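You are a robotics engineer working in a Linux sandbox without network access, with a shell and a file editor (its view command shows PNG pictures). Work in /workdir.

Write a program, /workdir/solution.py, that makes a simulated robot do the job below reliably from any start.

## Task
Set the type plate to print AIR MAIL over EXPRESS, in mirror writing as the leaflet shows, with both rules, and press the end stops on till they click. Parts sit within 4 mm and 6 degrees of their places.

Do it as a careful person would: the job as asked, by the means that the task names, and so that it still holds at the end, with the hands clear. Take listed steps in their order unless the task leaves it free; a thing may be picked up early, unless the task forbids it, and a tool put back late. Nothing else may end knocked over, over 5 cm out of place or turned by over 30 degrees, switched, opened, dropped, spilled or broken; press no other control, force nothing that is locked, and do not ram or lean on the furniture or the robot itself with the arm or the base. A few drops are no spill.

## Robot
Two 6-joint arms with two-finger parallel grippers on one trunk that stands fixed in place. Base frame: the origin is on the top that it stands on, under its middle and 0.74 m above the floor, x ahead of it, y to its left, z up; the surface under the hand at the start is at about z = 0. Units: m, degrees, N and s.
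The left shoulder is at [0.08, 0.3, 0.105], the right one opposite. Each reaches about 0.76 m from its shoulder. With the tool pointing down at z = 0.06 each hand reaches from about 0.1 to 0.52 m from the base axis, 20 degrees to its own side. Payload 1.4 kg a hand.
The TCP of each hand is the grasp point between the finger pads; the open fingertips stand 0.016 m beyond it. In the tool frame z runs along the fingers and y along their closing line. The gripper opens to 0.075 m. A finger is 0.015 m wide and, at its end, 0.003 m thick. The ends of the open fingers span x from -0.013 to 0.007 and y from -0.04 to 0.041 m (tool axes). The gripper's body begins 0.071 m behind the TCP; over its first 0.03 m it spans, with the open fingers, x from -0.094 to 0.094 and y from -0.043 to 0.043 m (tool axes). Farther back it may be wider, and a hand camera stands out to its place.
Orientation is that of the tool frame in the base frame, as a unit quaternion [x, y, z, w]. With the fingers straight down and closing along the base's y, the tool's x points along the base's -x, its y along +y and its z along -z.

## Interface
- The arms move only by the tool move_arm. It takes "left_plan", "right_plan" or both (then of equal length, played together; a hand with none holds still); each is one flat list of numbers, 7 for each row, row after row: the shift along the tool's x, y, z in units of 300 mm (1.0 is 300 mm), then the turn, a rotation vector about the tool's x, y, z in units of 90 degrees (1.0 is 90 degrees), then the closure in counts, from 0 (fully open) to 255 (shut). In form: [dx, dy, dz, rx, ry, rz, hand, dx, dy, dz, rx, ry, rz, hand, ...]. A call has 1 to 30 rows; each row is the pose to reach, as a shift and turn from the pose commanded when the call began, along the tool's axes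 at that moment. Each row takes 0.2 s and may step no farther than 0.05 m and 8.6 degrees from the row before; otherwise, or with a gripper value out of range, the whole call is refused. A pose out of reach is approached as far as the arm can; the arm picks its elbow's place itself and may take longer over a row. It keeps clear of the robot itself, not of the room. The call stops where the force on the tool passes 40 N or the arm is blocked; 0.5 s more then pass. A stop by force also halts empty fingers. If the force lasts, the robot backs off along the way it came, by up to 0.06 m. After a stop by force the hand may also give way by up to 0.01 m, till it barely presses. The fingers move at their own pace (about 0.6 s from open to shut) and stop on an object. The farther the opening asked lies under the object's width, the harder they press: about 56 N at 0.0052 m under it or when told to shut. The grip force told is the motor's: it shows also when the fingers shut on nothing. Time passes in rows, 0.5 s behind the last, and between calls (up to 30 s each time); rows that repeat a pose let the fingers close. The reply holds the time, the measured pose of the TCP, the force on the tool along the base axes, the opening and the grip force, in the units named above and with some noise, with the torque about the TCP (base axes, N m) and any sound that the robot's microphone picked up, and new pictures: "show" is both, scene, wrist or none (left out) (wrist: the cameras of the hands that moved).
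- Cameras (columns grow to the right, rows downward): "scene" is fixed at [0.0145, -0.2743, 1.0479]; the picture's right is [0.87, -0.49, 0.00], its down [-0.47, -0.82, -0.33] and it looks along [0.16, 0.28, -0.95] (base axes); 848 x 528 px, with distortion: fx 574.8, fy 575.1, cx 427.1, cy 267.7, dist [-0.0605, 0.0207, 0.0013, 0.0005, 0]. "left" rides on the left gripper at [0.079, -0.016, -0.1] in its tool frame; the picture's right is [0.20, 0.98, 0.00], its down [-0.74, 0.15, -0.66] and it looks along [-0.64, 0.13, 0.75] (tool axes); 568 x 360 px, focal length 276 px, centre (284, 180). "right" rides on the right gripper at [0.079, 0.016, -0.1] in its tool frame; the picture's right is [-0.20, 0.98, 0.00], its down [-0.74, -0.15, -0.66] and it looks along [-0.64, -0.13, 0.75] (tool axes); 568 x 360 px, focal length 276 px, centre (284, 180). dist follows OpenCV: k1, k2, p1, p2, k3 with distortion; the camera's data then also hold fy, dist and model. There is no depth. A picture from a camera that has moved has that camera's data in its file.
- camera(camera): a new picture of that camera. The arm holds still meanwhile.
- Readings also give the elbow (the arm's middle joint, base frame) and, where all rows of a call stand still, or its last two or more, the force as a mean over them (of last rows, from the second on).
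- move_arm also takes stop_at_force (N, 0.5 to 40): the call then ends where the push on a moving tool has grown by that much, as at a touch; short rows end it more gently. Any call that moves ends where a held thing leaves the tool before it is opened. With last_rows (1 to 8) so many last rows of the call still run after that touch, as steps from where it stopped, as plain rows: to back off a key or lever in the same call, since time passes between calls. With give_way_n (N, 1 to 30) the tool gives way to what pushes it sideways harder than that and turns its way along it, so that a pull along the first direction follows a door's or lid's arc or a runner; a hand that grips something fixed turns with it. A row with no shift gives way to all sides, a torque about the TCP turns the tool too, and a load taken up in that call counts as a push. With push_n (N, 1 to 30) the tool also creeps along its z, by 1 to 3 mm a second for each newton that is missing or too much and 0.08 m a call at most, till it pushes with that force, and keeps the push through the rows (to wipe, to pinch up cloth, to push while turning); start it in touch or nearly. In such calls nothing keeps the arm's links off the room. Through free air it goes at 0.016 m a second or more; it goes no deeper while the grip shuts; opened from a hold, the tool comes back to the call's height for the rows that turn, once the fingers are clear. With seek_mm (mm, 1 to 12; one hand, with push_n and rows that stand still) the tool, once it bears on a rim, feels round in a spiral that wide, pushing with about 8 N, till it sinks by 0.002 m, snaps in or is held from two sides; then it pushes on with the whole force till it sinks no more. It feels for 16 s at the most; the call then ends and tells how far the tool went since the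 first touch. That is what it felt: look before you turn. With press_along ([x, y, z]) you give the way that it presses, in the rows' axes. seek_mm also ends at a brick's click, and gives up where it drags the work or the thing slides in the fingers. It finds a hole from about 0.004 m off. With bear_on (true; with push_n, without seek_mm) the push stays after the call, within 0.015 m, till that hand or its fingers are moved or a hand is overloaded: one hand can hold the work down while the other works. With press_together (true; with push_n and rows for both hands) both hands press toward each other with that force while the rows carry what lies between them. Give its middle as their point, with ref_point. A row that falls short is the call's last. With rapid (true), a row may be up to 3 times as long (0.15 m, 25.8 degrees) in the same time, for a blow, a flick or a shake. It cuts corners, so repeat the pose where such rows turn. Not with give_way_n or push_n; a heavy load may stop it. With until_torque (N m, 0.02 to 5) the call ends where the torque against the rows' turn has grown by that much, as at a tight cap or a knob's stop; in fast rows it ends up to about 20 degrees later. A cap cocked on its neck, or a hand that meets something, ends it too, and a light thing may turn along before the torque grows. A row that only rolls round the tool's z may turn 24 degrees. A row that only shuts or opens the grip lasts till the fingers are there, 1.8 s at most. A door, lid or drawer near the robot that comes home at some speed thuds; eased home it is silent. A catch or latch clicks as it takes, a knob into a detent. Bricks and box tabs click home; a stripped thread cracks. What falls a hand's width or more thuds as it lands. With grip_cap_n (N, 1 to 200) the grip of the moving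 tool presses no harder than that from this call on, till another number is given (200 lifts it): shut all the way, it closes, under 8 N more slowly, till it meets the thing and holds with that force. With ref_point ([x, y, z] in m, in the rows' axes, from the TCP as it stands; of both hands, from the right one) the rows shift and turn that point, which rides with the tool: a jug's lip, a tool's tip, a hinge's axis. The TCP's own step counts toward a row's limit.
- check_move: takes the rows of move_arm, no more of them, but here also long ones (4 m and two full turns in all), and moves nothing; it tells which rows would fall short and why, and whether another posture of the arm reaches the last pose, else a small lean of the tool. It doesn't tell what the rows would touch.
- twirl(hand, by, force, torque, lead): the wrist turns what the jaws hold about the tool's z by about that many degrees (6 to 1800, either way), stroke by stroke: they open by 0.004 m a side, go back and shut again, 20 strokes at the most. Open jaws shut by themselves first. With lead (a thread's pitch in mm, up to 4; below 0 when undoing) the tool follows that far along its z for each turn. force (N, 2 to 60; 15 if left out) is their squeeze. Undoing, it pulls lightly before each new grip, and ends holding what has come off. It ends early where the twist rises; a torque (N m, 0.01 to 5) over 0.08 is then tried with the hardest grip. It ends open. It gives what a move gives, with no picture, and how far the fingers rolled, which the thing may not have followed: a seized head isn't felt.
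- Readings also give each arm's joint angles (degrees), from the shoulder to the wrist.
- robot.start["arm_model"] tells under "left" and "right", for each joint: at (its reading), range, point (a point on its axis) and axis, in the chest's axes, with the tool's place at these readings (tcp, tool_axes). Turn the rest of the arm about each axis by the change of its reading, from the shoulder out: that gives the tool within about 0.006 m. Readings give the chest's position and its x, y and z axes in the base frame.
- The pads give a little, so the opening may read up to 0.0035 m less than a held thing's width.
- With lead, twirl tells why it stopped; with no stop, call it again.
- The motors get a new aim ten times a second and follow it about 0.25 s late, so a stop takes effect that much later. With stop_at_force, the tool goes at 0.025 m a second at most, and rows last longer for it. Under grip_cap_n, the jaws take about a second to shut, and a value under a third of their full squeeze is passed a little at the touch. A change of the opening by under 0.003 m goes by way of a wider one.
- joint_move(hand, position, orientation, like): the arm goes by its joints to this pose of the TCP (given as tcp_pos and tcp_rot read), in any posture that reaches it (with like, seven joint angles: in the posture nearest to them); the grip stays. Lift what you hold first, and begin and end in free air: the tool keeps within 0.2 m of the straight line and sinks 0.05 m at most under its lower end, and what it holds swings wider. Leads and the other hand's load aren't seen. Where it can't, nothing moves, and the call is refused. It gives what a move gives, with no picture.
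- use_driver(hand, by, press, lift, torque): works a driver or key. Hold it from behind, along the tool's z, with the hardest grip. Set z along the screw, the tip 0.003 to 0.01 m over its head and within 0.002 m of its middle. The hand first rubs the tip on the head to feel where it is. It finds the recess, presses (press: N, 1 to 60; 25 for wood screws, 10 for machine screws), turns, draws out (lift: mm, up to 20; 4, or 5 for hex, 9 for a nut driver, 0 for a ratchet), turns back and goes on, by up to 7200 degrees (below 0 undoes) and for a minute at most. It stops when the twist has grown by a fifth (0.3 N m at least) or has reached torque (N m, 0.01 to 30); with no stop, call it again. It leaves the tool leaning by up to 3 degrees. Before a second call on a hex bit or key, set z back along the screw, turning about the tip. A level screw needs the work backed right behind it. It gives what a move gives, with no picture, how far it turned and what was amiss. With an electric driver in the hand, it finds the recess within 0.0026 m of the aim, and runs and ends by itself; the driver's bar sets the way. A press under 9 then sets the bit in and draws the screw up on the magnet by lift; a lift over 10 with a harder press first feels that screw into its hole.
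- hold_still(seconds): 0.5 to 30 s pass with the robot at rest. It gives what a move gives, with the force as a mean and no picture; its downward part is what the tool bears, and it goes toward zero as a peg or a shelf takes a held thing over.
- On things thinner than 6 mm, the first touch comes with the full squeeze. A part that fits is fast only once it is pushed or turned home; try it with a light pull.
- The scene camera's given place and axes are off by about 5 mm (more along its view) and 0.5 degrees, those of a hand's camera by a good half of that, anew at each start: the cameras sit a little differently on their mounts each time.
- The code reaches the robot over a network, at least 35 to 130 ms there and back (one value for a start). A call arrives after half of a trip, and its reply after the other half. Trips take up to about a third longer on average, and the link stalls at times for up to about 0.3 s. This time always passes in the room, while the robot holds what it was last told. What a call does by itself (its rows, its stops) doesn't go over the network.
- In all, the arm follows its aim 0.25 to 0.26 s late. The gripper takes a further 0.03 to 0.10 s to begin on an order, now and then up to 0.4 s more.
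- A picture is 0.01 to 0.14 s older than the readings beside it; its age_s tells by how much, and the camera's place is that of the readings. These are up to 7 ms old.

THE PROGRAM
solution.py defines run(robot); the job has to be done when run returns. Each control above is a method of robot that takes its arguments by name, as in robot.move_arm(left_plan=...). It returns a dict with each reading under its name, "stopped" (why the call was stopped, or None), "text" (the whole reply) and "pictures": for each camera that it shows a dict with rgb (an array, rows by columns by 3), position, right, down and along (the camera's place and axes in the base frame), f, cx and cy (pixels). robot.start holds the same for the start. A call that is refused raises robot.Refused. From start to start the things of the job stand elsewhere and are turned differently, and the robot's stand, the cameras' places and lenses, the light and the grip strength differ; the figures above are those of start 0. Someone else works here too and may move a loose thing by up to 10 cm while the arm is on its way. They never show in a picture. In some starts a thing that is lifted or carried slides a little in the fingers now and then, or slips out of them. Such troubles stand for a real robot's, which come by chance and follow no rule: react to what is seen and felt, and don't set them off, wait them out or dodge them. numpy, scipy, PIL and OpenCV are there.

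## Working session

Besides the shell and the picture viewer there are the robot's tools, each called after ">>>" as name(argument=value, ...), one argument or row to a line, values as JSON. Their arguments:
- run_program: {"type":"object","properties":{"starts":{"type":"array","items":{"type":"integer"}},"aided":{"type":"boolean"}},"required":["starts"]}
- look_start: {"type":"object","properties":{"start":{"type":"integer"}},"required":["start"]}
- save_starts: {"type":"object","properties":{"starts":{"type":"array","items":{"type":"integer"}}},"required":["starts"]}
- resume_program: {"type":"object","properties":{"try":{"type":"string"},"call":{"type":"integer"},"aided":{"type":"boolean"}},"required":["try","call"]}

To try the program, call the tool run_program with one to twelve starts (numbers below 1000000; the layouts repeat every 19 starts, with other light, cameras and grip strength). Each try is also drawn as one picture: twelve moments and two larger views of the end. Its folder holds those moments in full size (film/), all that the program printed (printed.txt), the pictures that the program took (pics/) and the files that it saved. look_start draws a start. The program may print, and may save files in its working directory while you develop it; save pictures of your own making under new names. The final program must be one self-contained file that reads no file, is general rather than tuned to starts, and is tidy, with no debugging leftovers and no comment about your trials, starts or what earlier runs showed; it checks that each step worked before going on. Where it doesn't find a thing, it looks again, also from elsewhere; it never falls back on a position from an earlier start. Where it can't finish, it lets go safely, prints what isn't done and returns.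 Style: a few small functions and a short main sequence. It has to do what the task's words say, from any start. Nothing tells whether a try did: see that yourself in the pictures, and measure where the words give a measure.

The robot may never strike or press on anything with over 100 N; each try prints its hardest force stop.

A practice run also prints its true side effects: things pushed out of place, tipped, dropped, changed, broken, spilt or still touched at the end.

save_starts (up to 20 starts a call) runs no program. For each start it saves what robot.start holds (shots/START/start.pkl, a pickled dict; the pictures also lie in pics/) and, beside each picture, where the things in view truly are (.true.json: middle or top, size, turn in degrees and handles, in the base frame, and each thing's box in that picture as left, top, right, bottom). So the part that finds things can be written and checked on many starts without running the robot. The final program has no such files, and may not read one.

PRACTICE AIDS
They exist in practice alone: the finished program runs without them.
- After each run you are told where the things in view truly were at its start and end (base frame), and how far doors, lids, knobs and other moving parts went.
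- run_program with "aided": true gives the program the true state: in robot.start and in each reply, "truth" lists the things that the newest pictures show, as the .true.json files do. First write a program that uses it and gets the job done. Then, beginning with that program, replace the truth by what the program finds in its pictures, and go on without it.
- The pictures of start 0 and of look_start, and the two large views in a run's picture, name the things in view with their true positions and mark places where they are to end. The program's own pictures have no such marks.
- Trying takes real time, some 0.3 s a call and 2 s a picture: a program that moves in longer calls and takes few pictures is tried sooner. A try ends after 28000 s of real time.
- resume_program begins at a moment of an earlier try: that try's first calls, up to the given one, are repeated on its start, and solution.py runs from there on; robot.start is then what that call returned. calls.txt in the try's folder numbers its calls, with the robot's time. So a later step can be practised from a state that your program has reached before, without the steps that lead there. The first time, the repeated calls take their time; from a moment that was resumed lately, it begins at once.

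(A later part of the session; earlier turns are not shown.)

```bash
cd /workdir && cat src/j_hand.py src/k_job.py
```

```text
# ---------------------------------------------------------------- looking, picking and setting

TRAVEL_HEIGHT = 75 * MM
NUDGES = np.array([[0, 0], [0, 0], [0, 0.7], [0, -0.7], [0, 0], [-1, 0], [1, 0], [-1, 1], [1, -1], [-1, -1], [1, 1]]) * MM
PLATE_LOOKS = [(0.11, 0, 0.04), (0.09, 35 * DEG, 0.04), (0.08, -35 * DEG, 0.04), (0.13, 15 * DEG, 0.08), (0.1, -15 * DEG, 0)]
EXACT = np.array([0.3 * MM] * 3 + [0.1 * DEG] * 3)


class Setback(Exception):
    """A step has not worked; the job goes on from a fresh look."""


class Hopeless(Exception):
    """A step cannot be done."""


def between_pads(seen, planned):
    """Pose of a part in the tool frame once the pads have centred and squared it."""
    change = untwist(seen @ inv(planned))
    frame = pose(turn(change[3:] * [0, 1, 0]) @ planned[:3, :3], seen[:3, 3])
    frame[1, 3] = planned[1, 3]
    return frame


class Setter(Arm):
    """An arm that looks at, picks, carries and sets parts."""

    def __init__(self, robot, name, bench):
        super().__init__(robot, name)
        self.bench = bench
        self.parked = self.calibrated = False
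        self.held = self.hold = self.grasp = self.width = self.plate = None

    @property
    def holding(self):
        return self.read("opening") > min(self.width, 2 * self.held.shape.half.min()) - 5 * MM

    def check(self, fine, trouble):
        if not fine:
            raise Setback(trouble)

    def lift(self):
        if self.tool[2, 3] < TRAVEL_HEIGHT - 10 * MM:
            self.rise(TRAVEL_HEIGHT + 5 * MM - self.tool[2, 3], step=10 * MM)
        if self.adrift:
            self.anchor()

    def travel(self, goal, look=True):
        self.parked = False
        self.lift()
        self.check(self.move(*plan_path(self, self.bench, goal), rest=2 * look, look=look), "the way is blocked")

    def tuck(self, swing):
        """Draw the hand in toward the arm's axis and swing it there."""
        now = polar(self.side, self.tool)[0]
        self.travel(tucked_pose(self.side, np.clip(now * self.side, -50 * DEG, np.pi) * self.side), look=False)
        self.travel(tucked_pose(self.side, swing), look=False)

    def park(self):
        if not self.parked:
            self.tuck(parking_swing(self, self.bench))
            self.parked = True

    def look_at(self, point, height, aside=0.0, back=0.0):
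        """Take a steep look at a point, if that is within reach."""
        cost, tool = plan_look(self, self.bench, point, height, aside, back)
        if cost < 3:
            self.travel(tool)
        return cost < 3

    def reaches(self, tool):
        """Whether the hand gets down to this pose without meeting the robot, with a little to spare."""
        nearer = shift(*unit((arm_root(self.side) - tool[:3, 3]) * [1, 1, 0]) * 4 * MM) @ tool
        return not any(self.falls_short(*plan_path(self, self.bench, drawn_back(tool, HOVER))[::-3][::-1], tool, nearer)[-3:])

    def take_plate(self, fit):
        """Correct the arm's calibration, or else the map, by a fit of the plate, and keep the plate as this hand sees it."""
        trace("plate", self, fit.hits, fit.share, fit.least_share, untwist(inv(self.bench.plate) @ fit.frame))
        if fit.hits < 16 or fit.share < 0.5 or fit.least_share < 0.3:
            self.calibrated = False
            raise Setback("the plate is not where it was")
        seen = inv(self.tool) @ fit.frame
        self.calibration.learn(self.joints, fit, self.bench.plate, EXACT)
        self.plate = self.tool @ seen
        self.bench.plate = levelled(self.plate)

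    def see_plate(self):
        view = self.view().without([apply(self.tool @ self.hold, self.held.shape.hull)] if self.held else [])
        self.take_plate(self.bench.fit_plate(view, self.bench.plate, IN_SIGHT / [1, 1, 1, 2, 2, 2]))

    def search_plate(self):
        """Look for the plate near its place on the map; while it is empty, weigh which way round it lies."""
        bench, fits = self.bench, self.bench.seek_plate(self.view())
        trace("way round", self, [(fit.hits, round(float(fit.share), 2)) for fit in fits])
        if max(fit.share for fit in fits) < 0.8:
            return False
        bench.way_round += fits[0].hits - fits[-1].hits
        if bench.way_round < 0:
            bench.plate, bench.way_round, fits = bench.plate @ HALF_TURN, -bench.way_round, fits[::-1]
        self.take_plate(fits[0])
        return True

    def calibrate(self):
        """Learn the arm's errors from three good looks at the plate."""
        good = 0
        for height, aside, back in PLATE_LOOKS:
            good += good < 3 and self.look_at(self.bench.plate[:3, 3], height, aside, back) and self.search_plate()
        self.check(good >= 2, "the plate is not where it was")
        self.calibrated = True

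    def strays_from(self, point, *look):
        if not self.look_at(point, *look):
            return []
        self.see_plate()
        return self.bench.find_strays(self.view())

    def find_stray(self):
        """Look at the plate from several sides for a block that has fallen on it, then at that block from above."""
        for look in PLATE_LOOKS[:3]:
            for stray in self.strays_from(self.bench.plate[:3, 3], *look):
                for part in self.strays_from(stray.place, 0.085, look[1], 0.02):
                    self.bench.parts = [other for other in self.bench.parts if not other.matches(part)]
                    return part
        return None

    def doubt_calibration(self):
        self.calibration.covariance, self.calibrated = self.calibration.prior, False

    def see_parts(self, point, half=0.13):
        """Bring the map up to date from the present picture; returns the parts seen."""
        return self.bench.note_parts(self.view(), point, half)

    def inspect(self, point, aside=0.0):
        """Look at the table round this point from near by; returns the parts seen."""
        return self.see_parts(point, 0.2) if self.look_at(point, 0.07, aside) else []

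    def see_part(self, part, reaches):
        """Refine the pose of a part on the table, and learn from it how the hand stands to the table."""
        if part.astray:
            return False
        fit = fit_edges(self.view(), part.shape.edges, part.frame, IN_SIGHT, reaches)
        trace("part", self, part, fit.hits, fit.share, untwist(inv(part.frame) @ fit.frame))
        if fit.share < 0.55:
            return False
        seen = inv(self.tool) @ fit.frame
        self.calibration.learn(self.joints, fit, levelled(fit.frame), [0.01, 0.01, (1 if part.kind in GLYPHS else 5) * MM, DEG, DEG, 0.1])
        frame = fit_edges(self.view(), part.shape.edges, levelled(self.tool @ seen), ON_TABLE, (4, 3, 2)).frame
        part.frame = flat_pose(*frame[:2, 3], yaw_of(part.frame if part.kind == "stop" else frame))
        return True

    def view_of(self, frame, plate):
        """The present view without the set parts that stand before this pose."""
        view = self.view()
        eye = view.camera[:2, 3]
        nearest = np.linalg.norm(frame[:2, 3] - eye) - 8 * MM
        return view.without([hull for hull in self.bench.placed_hulls(plate) if np.linalg.norm(hull.mean(0)[:2] - eye) < nearest])

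    def see_held(self, widely=False):
        """Follow the part in the fingers, at the distance from the camera that it had at the grip; whether it has stayed."""
        self.check(self.holding, "the part has slipped out")
        frame, grasp = self.tool @ self.hold, self.tool @ self.grasp
        view = self.view_of(frame, self.bench.plate)
        sight, closing = unit(apply(inv(frame), view.camera[:3, 3]) - UP * BODY), self.hold[1, :3]
        across = np.cross(sight, closing)
        leeway = np.diag(np.r_[0, 0, 0, 0.005 + 0.005 * np.abs(closing)] ** 2)
        leeway[:3, :3] = sum(np.outer(way, way) for way in (3 * MM * across, 0.3 * MM * sight, 0.7 * MM * closing))
        fits = [fit_edges(view, self.held.shape.edges, grasp, leeway, (5, 3, 2), frame @ shift(*across * slide * MM))
                for slide in ((0, -3, 3, -6, 6, -9, 9) if widely else (0,))]
        fit = max(fits, key=lambda fit: fit.hits if fit is not fits[0] else 1.3 * fit.hits + 3)
        self.hold = inv(self.tool) @ fit.frame
        trace("held", self, [fit.hits for fit in fits], fit.share, untwist(inv(self.grasp) @ self.hold))
        return np.linalg.norm((self.hold - self.grasp)[:3, 3]) < 4 * MM and (fit.share > 0.25 or not widely)

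    def approach(self, move):
        """Hover over a part and make sure that it is the one expected, lying as expected."""
        part, kind, part.frame = move.part, move.part.kind, move.frame
        self.travel(drawn_back(move.tool(part.frame), HOVER))
        if part.astray:
            return
        self.see_parts(part.place)
        self.check(part in self.bench.parts and part.kind == kind, "the part is not the one expected")
        if not self.see_part(part, (10, 6, 4, 2)) and not move.toppled:
            if part not in self.inspect(part.place):
                self.bench.forget(part)
            raise Setback("the part is not where it was")
        change = untwist(inv(move.frame) @ part.frame)
        self.check(np.linalg.norm(change[:2]) < 20 * MM and abs(change[5]) < 12 * DEG, "the part lies otherwise")

    def descend(self, move):
        """Bring the open fingers round the part by sight; the pose of a toppled one is known only roughly."""
        for height in (17 * MM, 0, 0, 0, 0):
            target = drawn_back(move.tool(move.part.frame), height)
            self.check(self.move(target, step=10 * MM, rest=2, look=True), "the way down is blocked")
            self.check(self.see_part(move.part, (8, 4, 3, 2)) or move.toppled, "the part has moved")
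            if (np.abs(self.tool - move.tool(move.part.frame))[:3, 3] < 2.5 * MM).all():
                return
        self.check(move.part.astray, "the hand does not get to the part")

    def pick(self, move):
        part, grip = move.part, move.grip
        opening = grip.opening(move.skew) + 10 * MM * part.astray
        self.open_to(opening)
        self.approach(move)
        self.descend(move)
        self.hold = self.grasp = between_pads(inv(self.tool) @ part.frame @ grip.swing(move.skew), inv(grip.tool))
        trace("grasp", self, untwist(grip.tool @ self.grasp))
        self.grip(0)
        trace("grip", self, 1000 * (self.read("opening") - grip.width))
        self.width = self.read("opening") + MM
        if abs(self.width - grip.width) > (14 if move.toppled else 3) * MM:
            self.grip(opening)
            raise Setback("the grip has missed")
        self.held = part
        self.bench.forget(part)
        self.send([drawn_back(self.command, HOVER)], step=15 * MM, rest=1, look=True)
        self.see_held(widely=True)

    def let_go(self):
        """Open a little, so as to touch no neighbour, and draw back."""
        self.grip(self.width + 9 * MM)
        part, self.held = self.held, None
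        self.rise(22 * MM, step=11 * MM)
        self.open_to(FULL_OPENING)
        self.rise(8 * MM, rest=3, look=True)
        return part

    def put_down(self, spot):
        self.travel(drawn_back(spot @ inv(self.hold), HOVER))
        self.see_held(widely=True)
        self.move(raised(spot @ inv(self.hold), 8 * MM))
        self.move(raised(spot @ inv(self.hold), -3 * MM), step=4 * MM)
        self.held.put_at(levelled(self.tool @ self.hold))
        self.held.regrips += 1
        self.bench.parts.append(self.held)
        self.let_go()

    def roll_over(self, spot):
        """Put the held part down on an edge, so that it falls on its next face, and see what shows then."""
        part = self.held
        self.put_down(spot)
        self.bench.forget(part)
        self.inspect(spot[:3, 3] * [1, 1, 0])

    def lay_aside(self):
        """Put what the hand still holds down on a free spot."""
        if self.holding:
            frames, room = self.bench.free_frames(self.held.kind)
            cost = grip_cost(self, self.bench, frames, Grip(inv(self.hold), self.width))
            self.put_down(frames.reshape(-1, 4, 4)[(cost + lying_cost(self.bench, frames, room)).argmin()])
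        else:
            self.held, self.bench.dropped = None, True
        self.grip(FULL_OPENING)

    def miss(self, target):
        """How far the held part is seen to be from a pose on the plate."""
        high = target[2, 3] > PLATE_FLOOR + RELIEF
        if high or self.held.kind != "stop":
            self.check(self.see_held(widely=high), "the part has slid in the fingers")
        self.see_plate()
        return untwist(inv(self.plate @ target) @ self.tool @ self.hold)

    def bring(self, target, step=10 * MM):
        self.move(self.plate @ target @ inv(self.hold), step=step, rest=2, look=True)
        return self.miss(target)

    def aim(self, target, tolerance):
        """Bring the held part to a pose over the plate by sight; False if it rests on something."""
        for _ in range(6):
            miss = self.bring(target)
            trace("aim", self, miss)
            if (np.abs(miss) < tolerance).all() or miss[2] > 5 * MM:
                break
        return miss[2] < 5 * MM

    def sink(self, entry):
        """Lower the held block or rule into its channel; whether it is down."""
        length = self.held.shape.half[0]
        along = 0.8 * MM if self.held.kind == "rule" else 2 * MM
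        height = (12.5 if self.held.kind == "rule" else 11) * MM
        if not self.aim(raised(entry, height), [along, 0.8 * MM, 2 * MM, 0.03, 0.03, min(0.025, 0.6 * MM / length)]):
            return False
        self.rise(-height - 7 * MM, step=2 * MM, look=True)
        miss = self.miss(entry)
        trace("sunk", self, miss, self.read("wrist_force"))
        return miss[2] + abs(miss[4]) * length < 4 * MM

    def close_up(self, slot):
        """Slide the held block along its channel till it lies against its neighbour."""
        self.rise(6 * MM, look=True)
        for _ in range(5):
            miss = self.miss(slot)
            trace("slide", self, miss, self.read("wrist_force"))
            if miss[0] > -1.0 * MM:
                return
            self.send([shift(*self.plate[:3, 0] * (2 * MM - miss[0])) @ self.command], step=2 * MM, rest=1, look=True)

    def press_on(self, slot):
        """Lower the held end stop over its pin and press it home; whether it clicked."""
        if not self.aim(raised(slot, 17 * MM), [1.2 * MM, 1.2 * MM, 2.5 * MM, 0.03, 0.03, 1]):
            return False
        above_tip = self.bring(raised(slot, 5 * MM), 2 * MM)[2] + 5 * MM - PIN_HEIGHT
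        trace("stop down", self, self.miss(slot), self.read("wrist_force"))
        if above_tip > -3 * MM:
            self.correct_range(above_tip if above_tip < 4 * MM else 0)
            return False
        for force in (22, 32):
            self.send([], rest=5, push_n=force, seek_mm=2, press_along=(self.tool[:3, :3].T @ -UP).tolist(), look=True)
            trace("stop pressed", self, "snap" in self.reply["text"], self.miss(slot), self.read("wrist_force"))
            if "snap" in self.reply["text"]:
                return True
        return False

    def correct_range(self, too_high):
        """A touch has shown the held part to be lower than it seems: it lies farther along the line of sight."""
        sight = self.hold[:3, 3] - self.mount[:3, 3]
        farther = shift(*sight * too_high / -(self.tool[2, :3] @ sight))
        self.hold, self.grasp = farther @ self.hold, farther @ self.grasp

    def entry(self, slot):
        """Where the held part goes down: a block leaves a gap to its neighbour."""
        if self.held.kind not in BLOCK_KINDS:
            return slot
        line = [part.place[0] - PITCH for part in self.bench.placed if abs(part.place[1] - slot[1, 3]) < 10 * MM]
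        return shift(min(line + [slot[0, 3]]) - 5 * MM, *slot[1:3, 3])

    def set_in(self, slot):
        entry = self.entry(slot)
        self.travel(raised(self.bench.plate @ entry @ inv(self.hold), HOVER - 5 * MM))
        self.miss(raised(entry, HOVER))
        seat = self.press_on if self.held.kind == "stop" else self.sink
        for nudge in NUDGES[:5 if self.held.kind in BLOCK_KINDS else None]:
            self.aim(raised(entry, 27 * MM), [2 * MM, 2 * MM, 3 * MM, 1, 1, 1])
            if seat(entry @ shift(*nudge)):
                break
            self.rise(20 * MM, step=8 * MM)
        else:
            raise Setback("the part does not go in")
        if self.held.kind in BLOCK_KINDS:
            self.close_up(slot)
        self.held.frame = slot
        self.bench.placed.append(self.let_go())
# ---------------------------------------------------------------- the job

def setting_order():
    """Each part with its pose on the plate, in the leaflet's order: the lines from the right, rules, end stops."""
    steps = []
    for line, (_, wall, middle, _) in zip((["A", "I", "R", "blank", "M", "A", "I", "L"], "EXPRESS"), CHANNELS):
        steps += [(kind, shift(wall - (k + 0.5) * PITCH, middle, PLATE_FLOOR)) for k, kind in enumerate(line)]
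    steps += [("rule", shift(0, middle, PLATE_FLOOR)) for middle in CHANNELS[2:, 2]]
    return steps + [("stop", shift(*pin, PLATE_FLOOR)) for pin in PINS]


class Job:
    def __init__(self, robot):
        self.robot, self.bench = robot, Bench()
        self.arms = [Setter(robot, name, self.bench) for name in SIDES]
        self.survey(robot.start["pictures"]["scene"])

    def survey(self, picture=None):
        """Bring the map up to date from the fixed camera."""
        picture = picture or self.robot.camera(camera="scene")["pictures"]["scene"]
        arms = [body for arm in self.arms for body in arm_bodies(arm.side, arm.joints)]
        view = View(picture, camera_pose(picture), white_balance(picture)).without(arms)
        if self.bench.note_plate(view):
            for arm in self.arms:
                arm.doubt_calibration()
        self.bench.note_ground(view)
        self.bench.note_parts(view, AREA_CENTRE, 0.65)
        trace("survey", self.bench)

    def prepare(self):
        """Move the arms out of the fixed camera's view, map the table and calibrate the arms."""
        for arm in self.arms:
            arm.lift()
            arm.move(tucked_pose(arm.side, arm.joints[0]))
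        self.survey()
        self.stand_back()
        if self.bench.plate is None:
            raise Setback("the plate is not in sight")
        for arm in self.nearest_first(self.bench.plate[:3, 3]):
            self.use(arm)
        return True

    def nearest_first(self, point):
        return sorted(self.arms, key=lambda arm: np.linalg.norm(arm_root(arm.side) - point))

    def stand_back(self):
        """Empty the hands, park the arms and take stock."""
        for arm in self.arms:
            arm.lift()
            if arm.held:
                self.survey()
                arm.lay_aside()
        for arm in self.arms:
            arm.park()
        self.survey()
        return True

    def use(self, arm):
        for other in self.arms:
            if other is not arm:
                other.park()
        if not arm.calibrated:
            arm.calibrate()
        return arm

    def candidates(self, kind):
        """Loose parts of this kind, or else the toppled block that is likeliest to be one; and whether they are upright.

        A letter that lies face down looks like the blank, which is the one that has been there longest.
        """
        parts = sorted(self.bench.parts, key=lambda part: part.since)
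        blanks = [part for part in parts if part.kind == "blank"]
        blank = blanks[:all(part.kind != "blank" for part in self.bench.placed)]
        upright = blank if kind == "blank" else [part for part in parts if part.kind == kind]
        if upright or kind not in BLOCK_KINDS:
            return upright, True
        return [part for part in parts if part.seen_close and part.kind in ("blank", *TOPPLED) and part not in blank][-1:], False

    def search(self, kind, aside):
        """Look for a part of this kind with the fixed camera, then with the hands: at doubtful blocks, then everywhere."""
        self.stand_back()
        blocks = [part for part in self.bench.parts if kind in BLOCK_KINDS and part.kind in BLOCK_KINDS]
        likely = [BLOCK_KINDS.index(other) for other in (kind, "blank", *TOPPLED) if blocks]
        blocks.sort(key=lambda part: -part.evidence[likely].max() / part.evidence.max())
        grid = np.mgrid[0.14:0.7:0.13, -0.52:0.53:0.13, 0:1].reshape(3, -1).T
        grid = sorted(grid[map_value(self.bench.table_room, grid) > 0], key=lambda point: np.linalg.norm(point - self.bench.plate[:3, 3]))
        for point in [part.place for part in blocks if aside or not part.seen_close] + grid:
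            if self.candidates(kind)[0]:
                return
            arm = min(self.arms, key=lambda arm: plan_look(arm, self.bench, point, 0.07, aside)[0])
            self.use(arm).inspect(point, aside)

    def find(self, kind):
        for aside in (0, 50 * DEG, -50 * DEG):
            if not self.candidates(kind)[0]:
                self.search(kind, aside)
            if self.candidates(kind)[0]:
                return self.candidates(kind)
        raise Hopeless(f"no {kind} is found")

    def choose(self, parts, slot):
        """The cheapest move that the robot finds clear of itself."""
        for _ in range(15):
            move = plan_move(self.bench, self.arms, parts, slot)
            trace("move", move)
            if move.cost > TOO_COSTLY:
                break
            arm = self.use(move.arm)
            arm.open_to(move.grip.opening(move.skew))
            barred = [tool for tool in (move.tool(move.frame), move.goal @ move.grip.tool) if not arm.reaches(tool)]
            if not barred:
                return move
            self.bench.failures += [(arm, tool, 10) for tool in barred]
        raise Setback("the part is out of reach")

    def place(self, kind, slot):
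        """Bring a part of this kind into its slot, or one move nearer to it; whether it is in."""
        stray = self.bench.dropped and self.use(self.nearest_first(self.bench.plate[:3, 3])[0]).find_stray()
        self.bench.dropped = bool(stray)
        parts, upright = ([stray], False) if stray else self.find(kind)
        move, failures = self.choose(parts, slot if upright else None), self.bench.failures
        failures.append((move.arm, move.tool(move.frame), 2))
        move.arm.pick(move)
        failures[-1] = (move.arm, move.goal @ move.grip.tool, 2)
        if move.use == "set":
            move.arm.set_in(slot)
        elif move.use == "roll":
            move.arm.roll_over(move.goal)
        else:
            move.arm.put_down(move.goal)
        failures.pop()
        return move.use == "set"

    def persist(self, step, *arguments):
        """Repeat a step till it is done, standing back after each setback; False if that leads nowhere."""
        troubled = False
        for _ in range(24):
            try:
                if troubled:
                    troubled = not self.stand_back()
                if step(*arguments):
                    return True
            except (Setback, self.robot.Refused) as trouble:
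                print(f"Setback: {trouble}.")
                trace("setback", trouble)
                troubled = True
            except Hopeless as trouble:
                print(f"Giving up: {trouble}.")
                break
        return False


def run(robot):
    job = Job(robot)
    steps = setting_order()[len(job.bench.placed):]
    if job.persist(job.prepare):
        while steps and job.persist(job.place, *steps[0]):
            steps.pop(0)
    job.persist(job.stand_back)
    print("Not set: " + ", ".join(kind for kind, _ in steps) if steps else "The plate is set.")
```

```bash
cd /workdir && cat src/a_geom.py src/b_kin.py src/g_arm.py
```

```text
import copy
import itertools
import re
from dataclasses import dataclass, field
from functools import lru_cache

import cv2
import numpy as np
from scipy import ndimage
from scipy.spatial.transform import Rotation

MM = 0.001
DEG = np.pi / 180
UP = np.array([0.0, 0.0, 1.0])


# ---------------------------------------------------------------- geometry

def turn(vector):
    """Rotation matrix of a rotation vector."""
    return cv2.Rodrigues(np.asarray(vector, float))[0]


def turn_vector(rotation):
    return Rotation.from_matrix(rotation).as_rotvec()


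def pose(rotation=np.eye(3), place=(0, 0, 0)):
    out = np.eye(4)
    out[:3, :3], out[:3, 3] = rotation, place
    return out


def shift(x=0.0, y=0.0, z=0.0):
    return pose(place=(x, y, z))


def flat_pose(x, y, yaw, z=0.0):
    return pose(turn(UP * yaw), (x, y, z))


def raised(frames, height):
    return shift(z=height) @ frames


def levelled(frame, z=0.0):
    return flat_pose(*frame[:2, 3], yaw_of(frame), z)


def inv(frame):
    return pose(frame[:3, :3].T, -frame[:3, :3].T @ frame[:3, 3])


def apply(frame, points):
    """Points given in a frame, or a list of them given in each of a stack of frames."""
    if frame.ndim > 2:
        return points @ frame[..., :3, :3].swapaxes(-1, -2) + frame[..., None, :3, 3]
    return np.asarray(points) @ frame[:3, :3].T + frame[:3, 3]


def twist(six):
    """Pose of a shift followed by a rotation vector."""
    return pose(turn(six[3:]), six[:3])


def untwist(frame):
    return np.concatenate([frame[:3, 3], turn_vector(frame[:3, :3])])


def yaw_of(frame):
    return np.arctan2(frame[1, 0] - frame[0, 1], frame[0, 0] + frame[1, 1])


def wrap(angle, period=2 * np.pi):
    return (angle + period / 2) % period - period / 2


def unit(vectors):
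    return vectors / (np.linalg.norm(vectors, axis=-1, keepdims=True) + 1e-12)


def box_distance(points, frame, hull):
    local = apply(inv(frame), points)
    return np.linalg.norm(np.maximum(np.maximum(local - hull.max(0), hull.min(0) - local), 0), axis=-1)


def blend(a, b, share):
    """Pose that lies the given share of the way from a to b."""
    rotation = a[:3, :3] @ turn(share * turn_vector(a[:3, :3].T @ b[:3, :3]))
    return pose(rotation, a[:3, 3] + share * (b[:3, 3] - a[:3, 3]))
# ---------------------------------------------------------------- arm kinematics

SIDES = {"left": 1, "right": -1}
TOOL_AXES = np.array([[0.0, 0, 1], [0, 1, 0], [-1, 0, 0]])
UPPER_ARM, FOREARM, WRIST_LINK = 0.264, np.array([0.245, 0, 0.06]), 0.074
TOOL_OFFSET = np.array([0.1663, 0, -0.044])
JOINT_AXES = np.eye(3)[[2, 1, 1, 1, 2, 0]]
JOINT_LOW = np.radians([-145, -85, -72, -86, -85, -115])
JOINT_HIGH = np.radians([145, 115, 82, 86, 85, 115])


def arm_root(side):
    return np.array([0.06, 0.3 * side, 0.105])


def link_frames(side, joints):
    """Frames of the six links, then that of the TCP."""
    offsets = [arm_root(side), (0.02, 0, 0), (0, 0, UPPER_ARM), FOREARM, (WRIST_LINK, 0, 0), (0, 0, 0)]
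    frames = [np.eye(4)]
    for offset, axis, angle in zip(offsets, JOINT_AXES, joints):
        frames.append(frames[-1] @ pose(turn(axis * angle), offset))
    return frames[1:] + [frames[-1] @ pose(TOOL_AXES, TOOL_OFFSET)]


def forward(side, joints):
    return link_frames(side, joints)[-1]


def inverse(side, tools):
    """Elbow-up joint angles for one tool pose or a stack of them; the elbow is straight where it is too far."""
    axes = tools[..., :3, :3] @ TOOL_AXES.T
    wrist = tools[..., :3, 3] - axes @ TOOL_OFFSET - arm_root(side)
    swing = np.arctan2(wrist[..., 1], wrist[..., 0])
    cos, sin = np.cos(swing)[..., None], np.sin(swing)[..., None]
    ahead = cos * axes[..., 0, :] + sin * axes[..., 1, :]
    across = cos * axes[..., 1, :] - sin * axes[..., 0, :]
    pitch = np.arctan2(-axes[..., 2, 0], ahead[..., 0])
    out = np.hypot(wrist[..., 0], wrist[..., 1]) - 0.02 - WRIST_LINK * np.cos(pitch)
    up = wrist[..., 2] + WRIST_LINK * np.sin(pitch)
    forearm = np.linalg.norm(FOREARM)
    bend = np.arccos(np.clip((out ** 2 + up ** 2 - UPPER_ARM ** 2 - forearm ** 2) / (2 * UPPER_ARM * forearm), -1, 1))
    shoulder = np.arctan2(out, up) - np.arctan2(forearm * np.sin(bend), UPPER_ARM + forearm * np.cos(bend))
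    elbow = bend - np.arctan2(FOREARM[0], FOREARM[2])
    return np.stack([swing, shoulder, elbow, pitch - shoulder - elbow, np.arcsin(np.clip(across[..., 0], -1, 1)),
                     np.arctan2(-across[..., 2], across[..., 1])], -1)


def joint_room(joints):
    """Angle left to the nearest joint limit; negative beyond it."""
    return np.minimum(joints - JOINT_LOW, JOINT_HIGH - joints).min(-1)


def tool_pose(place, heading, lean=0.0, roll=0.0):
    """Fingers down with the camera looking toward heading, leant forward and then rolled sideways."""
    return pose(turn(UP * heading) @ turn((0, -lean, 0)) @ turn((roll, 0, 0)) @ np.diag([-1.0, 1, -1]), place)
# ---------------------------------------------------------------- one arm

LINK_LOADS = [(1, 1.0, (0, 0, 0.13)), (2, 0.8, (0.12, 0, 0.05)), (3, 0.4, (0.05, 0, 0.02)), (4, 0.35, (0.02, 0, 0)),
              (5, 0.6, (0.08, 0, -0.01))]
PLAY = np.array([0.18, 0.1, 0.1, 0.25, 0.2, 0.2]) * DEG
FRICTION, STICKING = np.array([0.15, 0.35, 0.25, 0.15, 0.2, 0.2]) * DEG, 0.3 * DEG


def gravity_torques(side, joints):
    frames, torques = link_frames(side, joints), np.zeros(6)
    axes = np.array([frame[:3, :3] @ axis for frame, axis in zip(frames, JOINT_AXES)])
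    origins = np.array([frame[:3, 3] for frame in frames[:6]])
    for link, mass, centre in LINK_LOADS:
        lever = apply(frames[link], centre) - origins
        torques += 9.8 * mass * (lever[:, 0] * axes[:, 1] - lever[:, 1] * axes[:, 0]) * (np.arange(6) <= link)
    return torques


class Calibration:
    """Kalman estimate of what lies between an arm's readings and its true pose: stand, joint zeros, sag and play."""

    def __init__(self, side):
        self.side = side
        self.state = np.concatenate([np.zeros(12), np.array([0, 0.05, 0.1, 0.3, 0.2, 0]) * DEG, np.zeros(6)])
        spread = np.concatenate([np.array([9, 9, 5]) * MM, np.array([0.4, 0.4, 0.8, 1.2, 1.5, 1.5, 3, 1.5, 2.5]) * DEG,
                                 np.array([0, 0.12, 0.15, 0.4, 0.4, 0]) * DEG, PLAY])
        self.covariance = self.prior = np.diag(spread ** 2)

    def bend(self, joints, state):
        return state[6:12] + state[12:18] * gravity_torques(self.side, joints) + state[18:]

    def tool(self, joints, state=None):
        """The true pose of the tool at these readings."""
        state = self.state if state is None else state
        return twist(state[:6]) @ forward(self.side, joints + self.bend(joints, state))

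    def joints(self, tools):
        """The readings at which the tool truly has this pose, or these poses."""
        joints = inverse(self.side, inv(twist(self.state[:6])) @ tools)
        typical = np.median(joints.reshape(-1, 6), 0)
        return joints - self.bend(typical - self.state[6:12], self.state)

    def moved(self, change):
        """The play is taken up anew as the joints move."""
        keep = np.concatenate([np.ones(18), np.full(6, np.exp(-0.1 - np.abs(change).max() / (12 * DEG)))])
        self.state, self.covariance = self.state * keep, self.covariance * np.outer(keep, keep)
        self.covariance[18:, 18:] += np.diag(PLAY ** 2 * (1 - keep[18:] ** 2))

    def slopes(self, joints, frame):
        """How a thing seen at this pose would seem to move with each number of the state."""
        held = inv(self.tool(joints)) @ frame
        steps = np.eye(len(self.state)) * 1e-5
        return np.array([untwist(inv(frame) @ self.tool(joints, self.state + step) @ held) for step in steps]).T / 1e-5

    def spread(self, joints, frame):
        slopes = self.slopes(joints, frame)
        return np.sqrt(np.diag(slopes @ self.covariance @ slopes.T))

    def learn(self, joints, fit, known, spread):
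        """Learn from the fit of a thing whose pose is known within the spread, unless the two are at odds."""
        slopes, miss = self.slopes(joints, fit.frame), untwist(inv(fit.frame) @ known)
        noise = np.linalg.inv(fit.information + np.eye(6)) + np.diag(np.square(spread))
        total = np.linalg.inv(slopes @ self.covariance @ slopes.T + noise)
        if miss @ total @ miss > 30:
            return False
        gain = self.covariance @ slopes.T @ total
        self.state = self.state + gain @ miss
        self.covariance = self.covariance - gain @ slopes @ self.covariance
        return True


class Arm:
    """Moves one arm between true poses and keeps its latest readings and picture."""

    def __init__(self, robot, name):
        self.robot, self.name, self.side = robot, name, SIDES[name]
        self.calibration = Calibration(self.side)
        self.gains = white_balance(robot.start["pictures"][name])
        self.mount = camera_mount(self.side)
        self.joints, self.closure, self.adrift = None, 0, True
        self.sag, self.friction = np.zeros(6), FRICTION
        self.note(robot.start)
        self.command = forward(self.side, self.joints)
        self.measure_mount()

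    def note(self, reply):
        self.reply, self.picture = reply, reply["pictures"].get(self.name)
        if self.picture:
            read = camera_pose(self.picture) @ inv(camera_mount(self.side))
        else:
            read = pose(Rotation.from_quat(self.read("tcp_rot")).as_matrix(), self.read("tcp_pos"))
        joints = inverse(self.side, read)
        if self.joints is not None:
            self.calibration.moved(joints - self.joints)
        self.joints = joints

    def read(self, quantity):
        return self.reply[f"{self.name}_{quantity}"]

    @property
    def tool(self):
        return self.calibration.tool(self.joints)

    def view(self):
        if not self.picture:
            self.picture = self.robot.camera(camera=self.name)["pictures"][self.name]
        tool = self.tool
        hand = [apply(tool, body) for body in hand_bodies(self.read("opening"))]
        return View(self.picture, tool @ self.mount, self.gains).without(hand, 3)

    def measure_mount(self):
        """Find the camera's place on the hand from the open fingers in its picture."""
        nominal = camera_mount(self.side)
        fit = fit_edges(View(self.picture, nominal, self.gains), open_finger_edges, np.eye(4),
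                        [0.003] * 3 + [0.004] * 3, (14, 10, 6, 4, 2.5))
        if fit.share > 0.6:
            self.mount = inv(fit.frame) @ nominal

    def anchor(self):
        """Make the commanded pose known by an absolute move; only in free air."""
        target = forward(self.side, np.clip(self.joints, JOINT_LOW, JOINT_HIGH))
        self.note(self.robot.joint_move(hand=self.name, position=target[:3, 3].tolist(), like=list(self.read("joint angles")),
                                        orientation=Rotation.from_matrix(target[:3, :3]).as_quat().tolist()))
        self.command, self.adrift = target, False

    def command_for(self, target, start):
        """The pose to command for a true pose, allowing for sag and for the friction on the way from these joint angles."""
        joints = self.calibration.joints(target)
        lag = self.sag + self.friction * np.tanh((joints - start) / STICKING)
        return forward(self.side, np.clip(joints + lag, JOINT_LOW, JOINT_HIGH))

    def plan(self, commands):
        """The robot's rows for these commanded poses; a long turn goes on past half a circle."""
        rows = [np.zeros(7)]
        for command in commands:
            way, rotation = np.split(untwist(inv(self.command) @ command), 2)
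            rotation = min(rotation / (np.pi / 2), rotation / (np.pi / 2) - 4 * unit(rotation),
                           key=lambda choice: np.linalg.norm(choice - rows[-1][3:6]))
            rows.append(np.r_[way / 0.3, rotation, self.closure])
        return {f"{self.name}_plan": np.ravel(rows[1:]).tolist()}

    def send(self, commands, step=30 * MM, rest=0, look=False, **options):
        """Go through these commanded poses in short rows; False if the arm was stopped."""
        poses = [self.command]
        for command in commands:
            start, way = poses[-1], untwist(inv(poses[-1]) @ command)
            count = int(max(np.linalg.norm(way[:3]) / step, np.linalg.norm(way[3:]) / (7.5 * DEG))) + 1
            poses += [blend(start, command, (k + 1) / count) for k in range(count)]
        poses = poses[1:] + poses[-1:] * rest
        while poses:
            batch, poses = poses[:30], poses[30:]
            self.note(self.robot.move_arm(**self.plan(batch), show="wrist" if look and not poses else "none", **options))
            self.command = batch[-1]
            halted = bool(self.reply["stopped"]) or "out of reach" in self.reply["text"]
            if halted or "push_n" in options:
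                trace("stopped", self, self.reply["stopped"], self.read("wrist_force"))
                self.command, self.adrift = forward(self.side, self.joints), True
            if halted:
                return False
        return True

    def move(self, *targets, **options):
        """Go through these true poses, and learn from how far the joints then trail; False if the arm was stopped."""
        starts = [self.joints] + [self.calibration.joints(target) for target in targets[:-1]]
        if not self.send([self.command_for(*pair) for pair in zip(targets, starts)], **options):
            return False
        way = np.tanh((self.joints - starts[-1]) / STICKING)
        surprise = np.clip(inverse(self.side, self.command) - self.joints - self.sag - self.friction * way, -0.6 * DEG, 0.6 * DEG)
        self.sag, self.friction = self.sag + 0.35 * surprise, np.maximum(self.friction + 0.05 * surprise * way, 0)
        return True

    def falls_short(self, *targets):
        """For each of these true poses in turn, whether the robot says that it would not get there."""
        text = self.robot.check_move(**self.plan([self.command_for(target, self.joints) for target in targets]))["text"]
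        rows = re.findall(r"\d+", "".join(re.findall(r"fall short: rows?([\d, ]+)", text)))
        return [str(row + 1) in rows for row in range(len(targets))]

    def rise(self, height, **options):
        return self.send([raised(self.command, height)], **options)

    def open_to(self, opening):
        """Set the opening for the moves that follow."""
        self.closure = int(round(255 * np.clip(1 - opening / FULL_OPENING, 0, 1)))

    def grip(self, opening, **options):
        self.open_to(opening)
        return self.send([], rest=3, **options)
```

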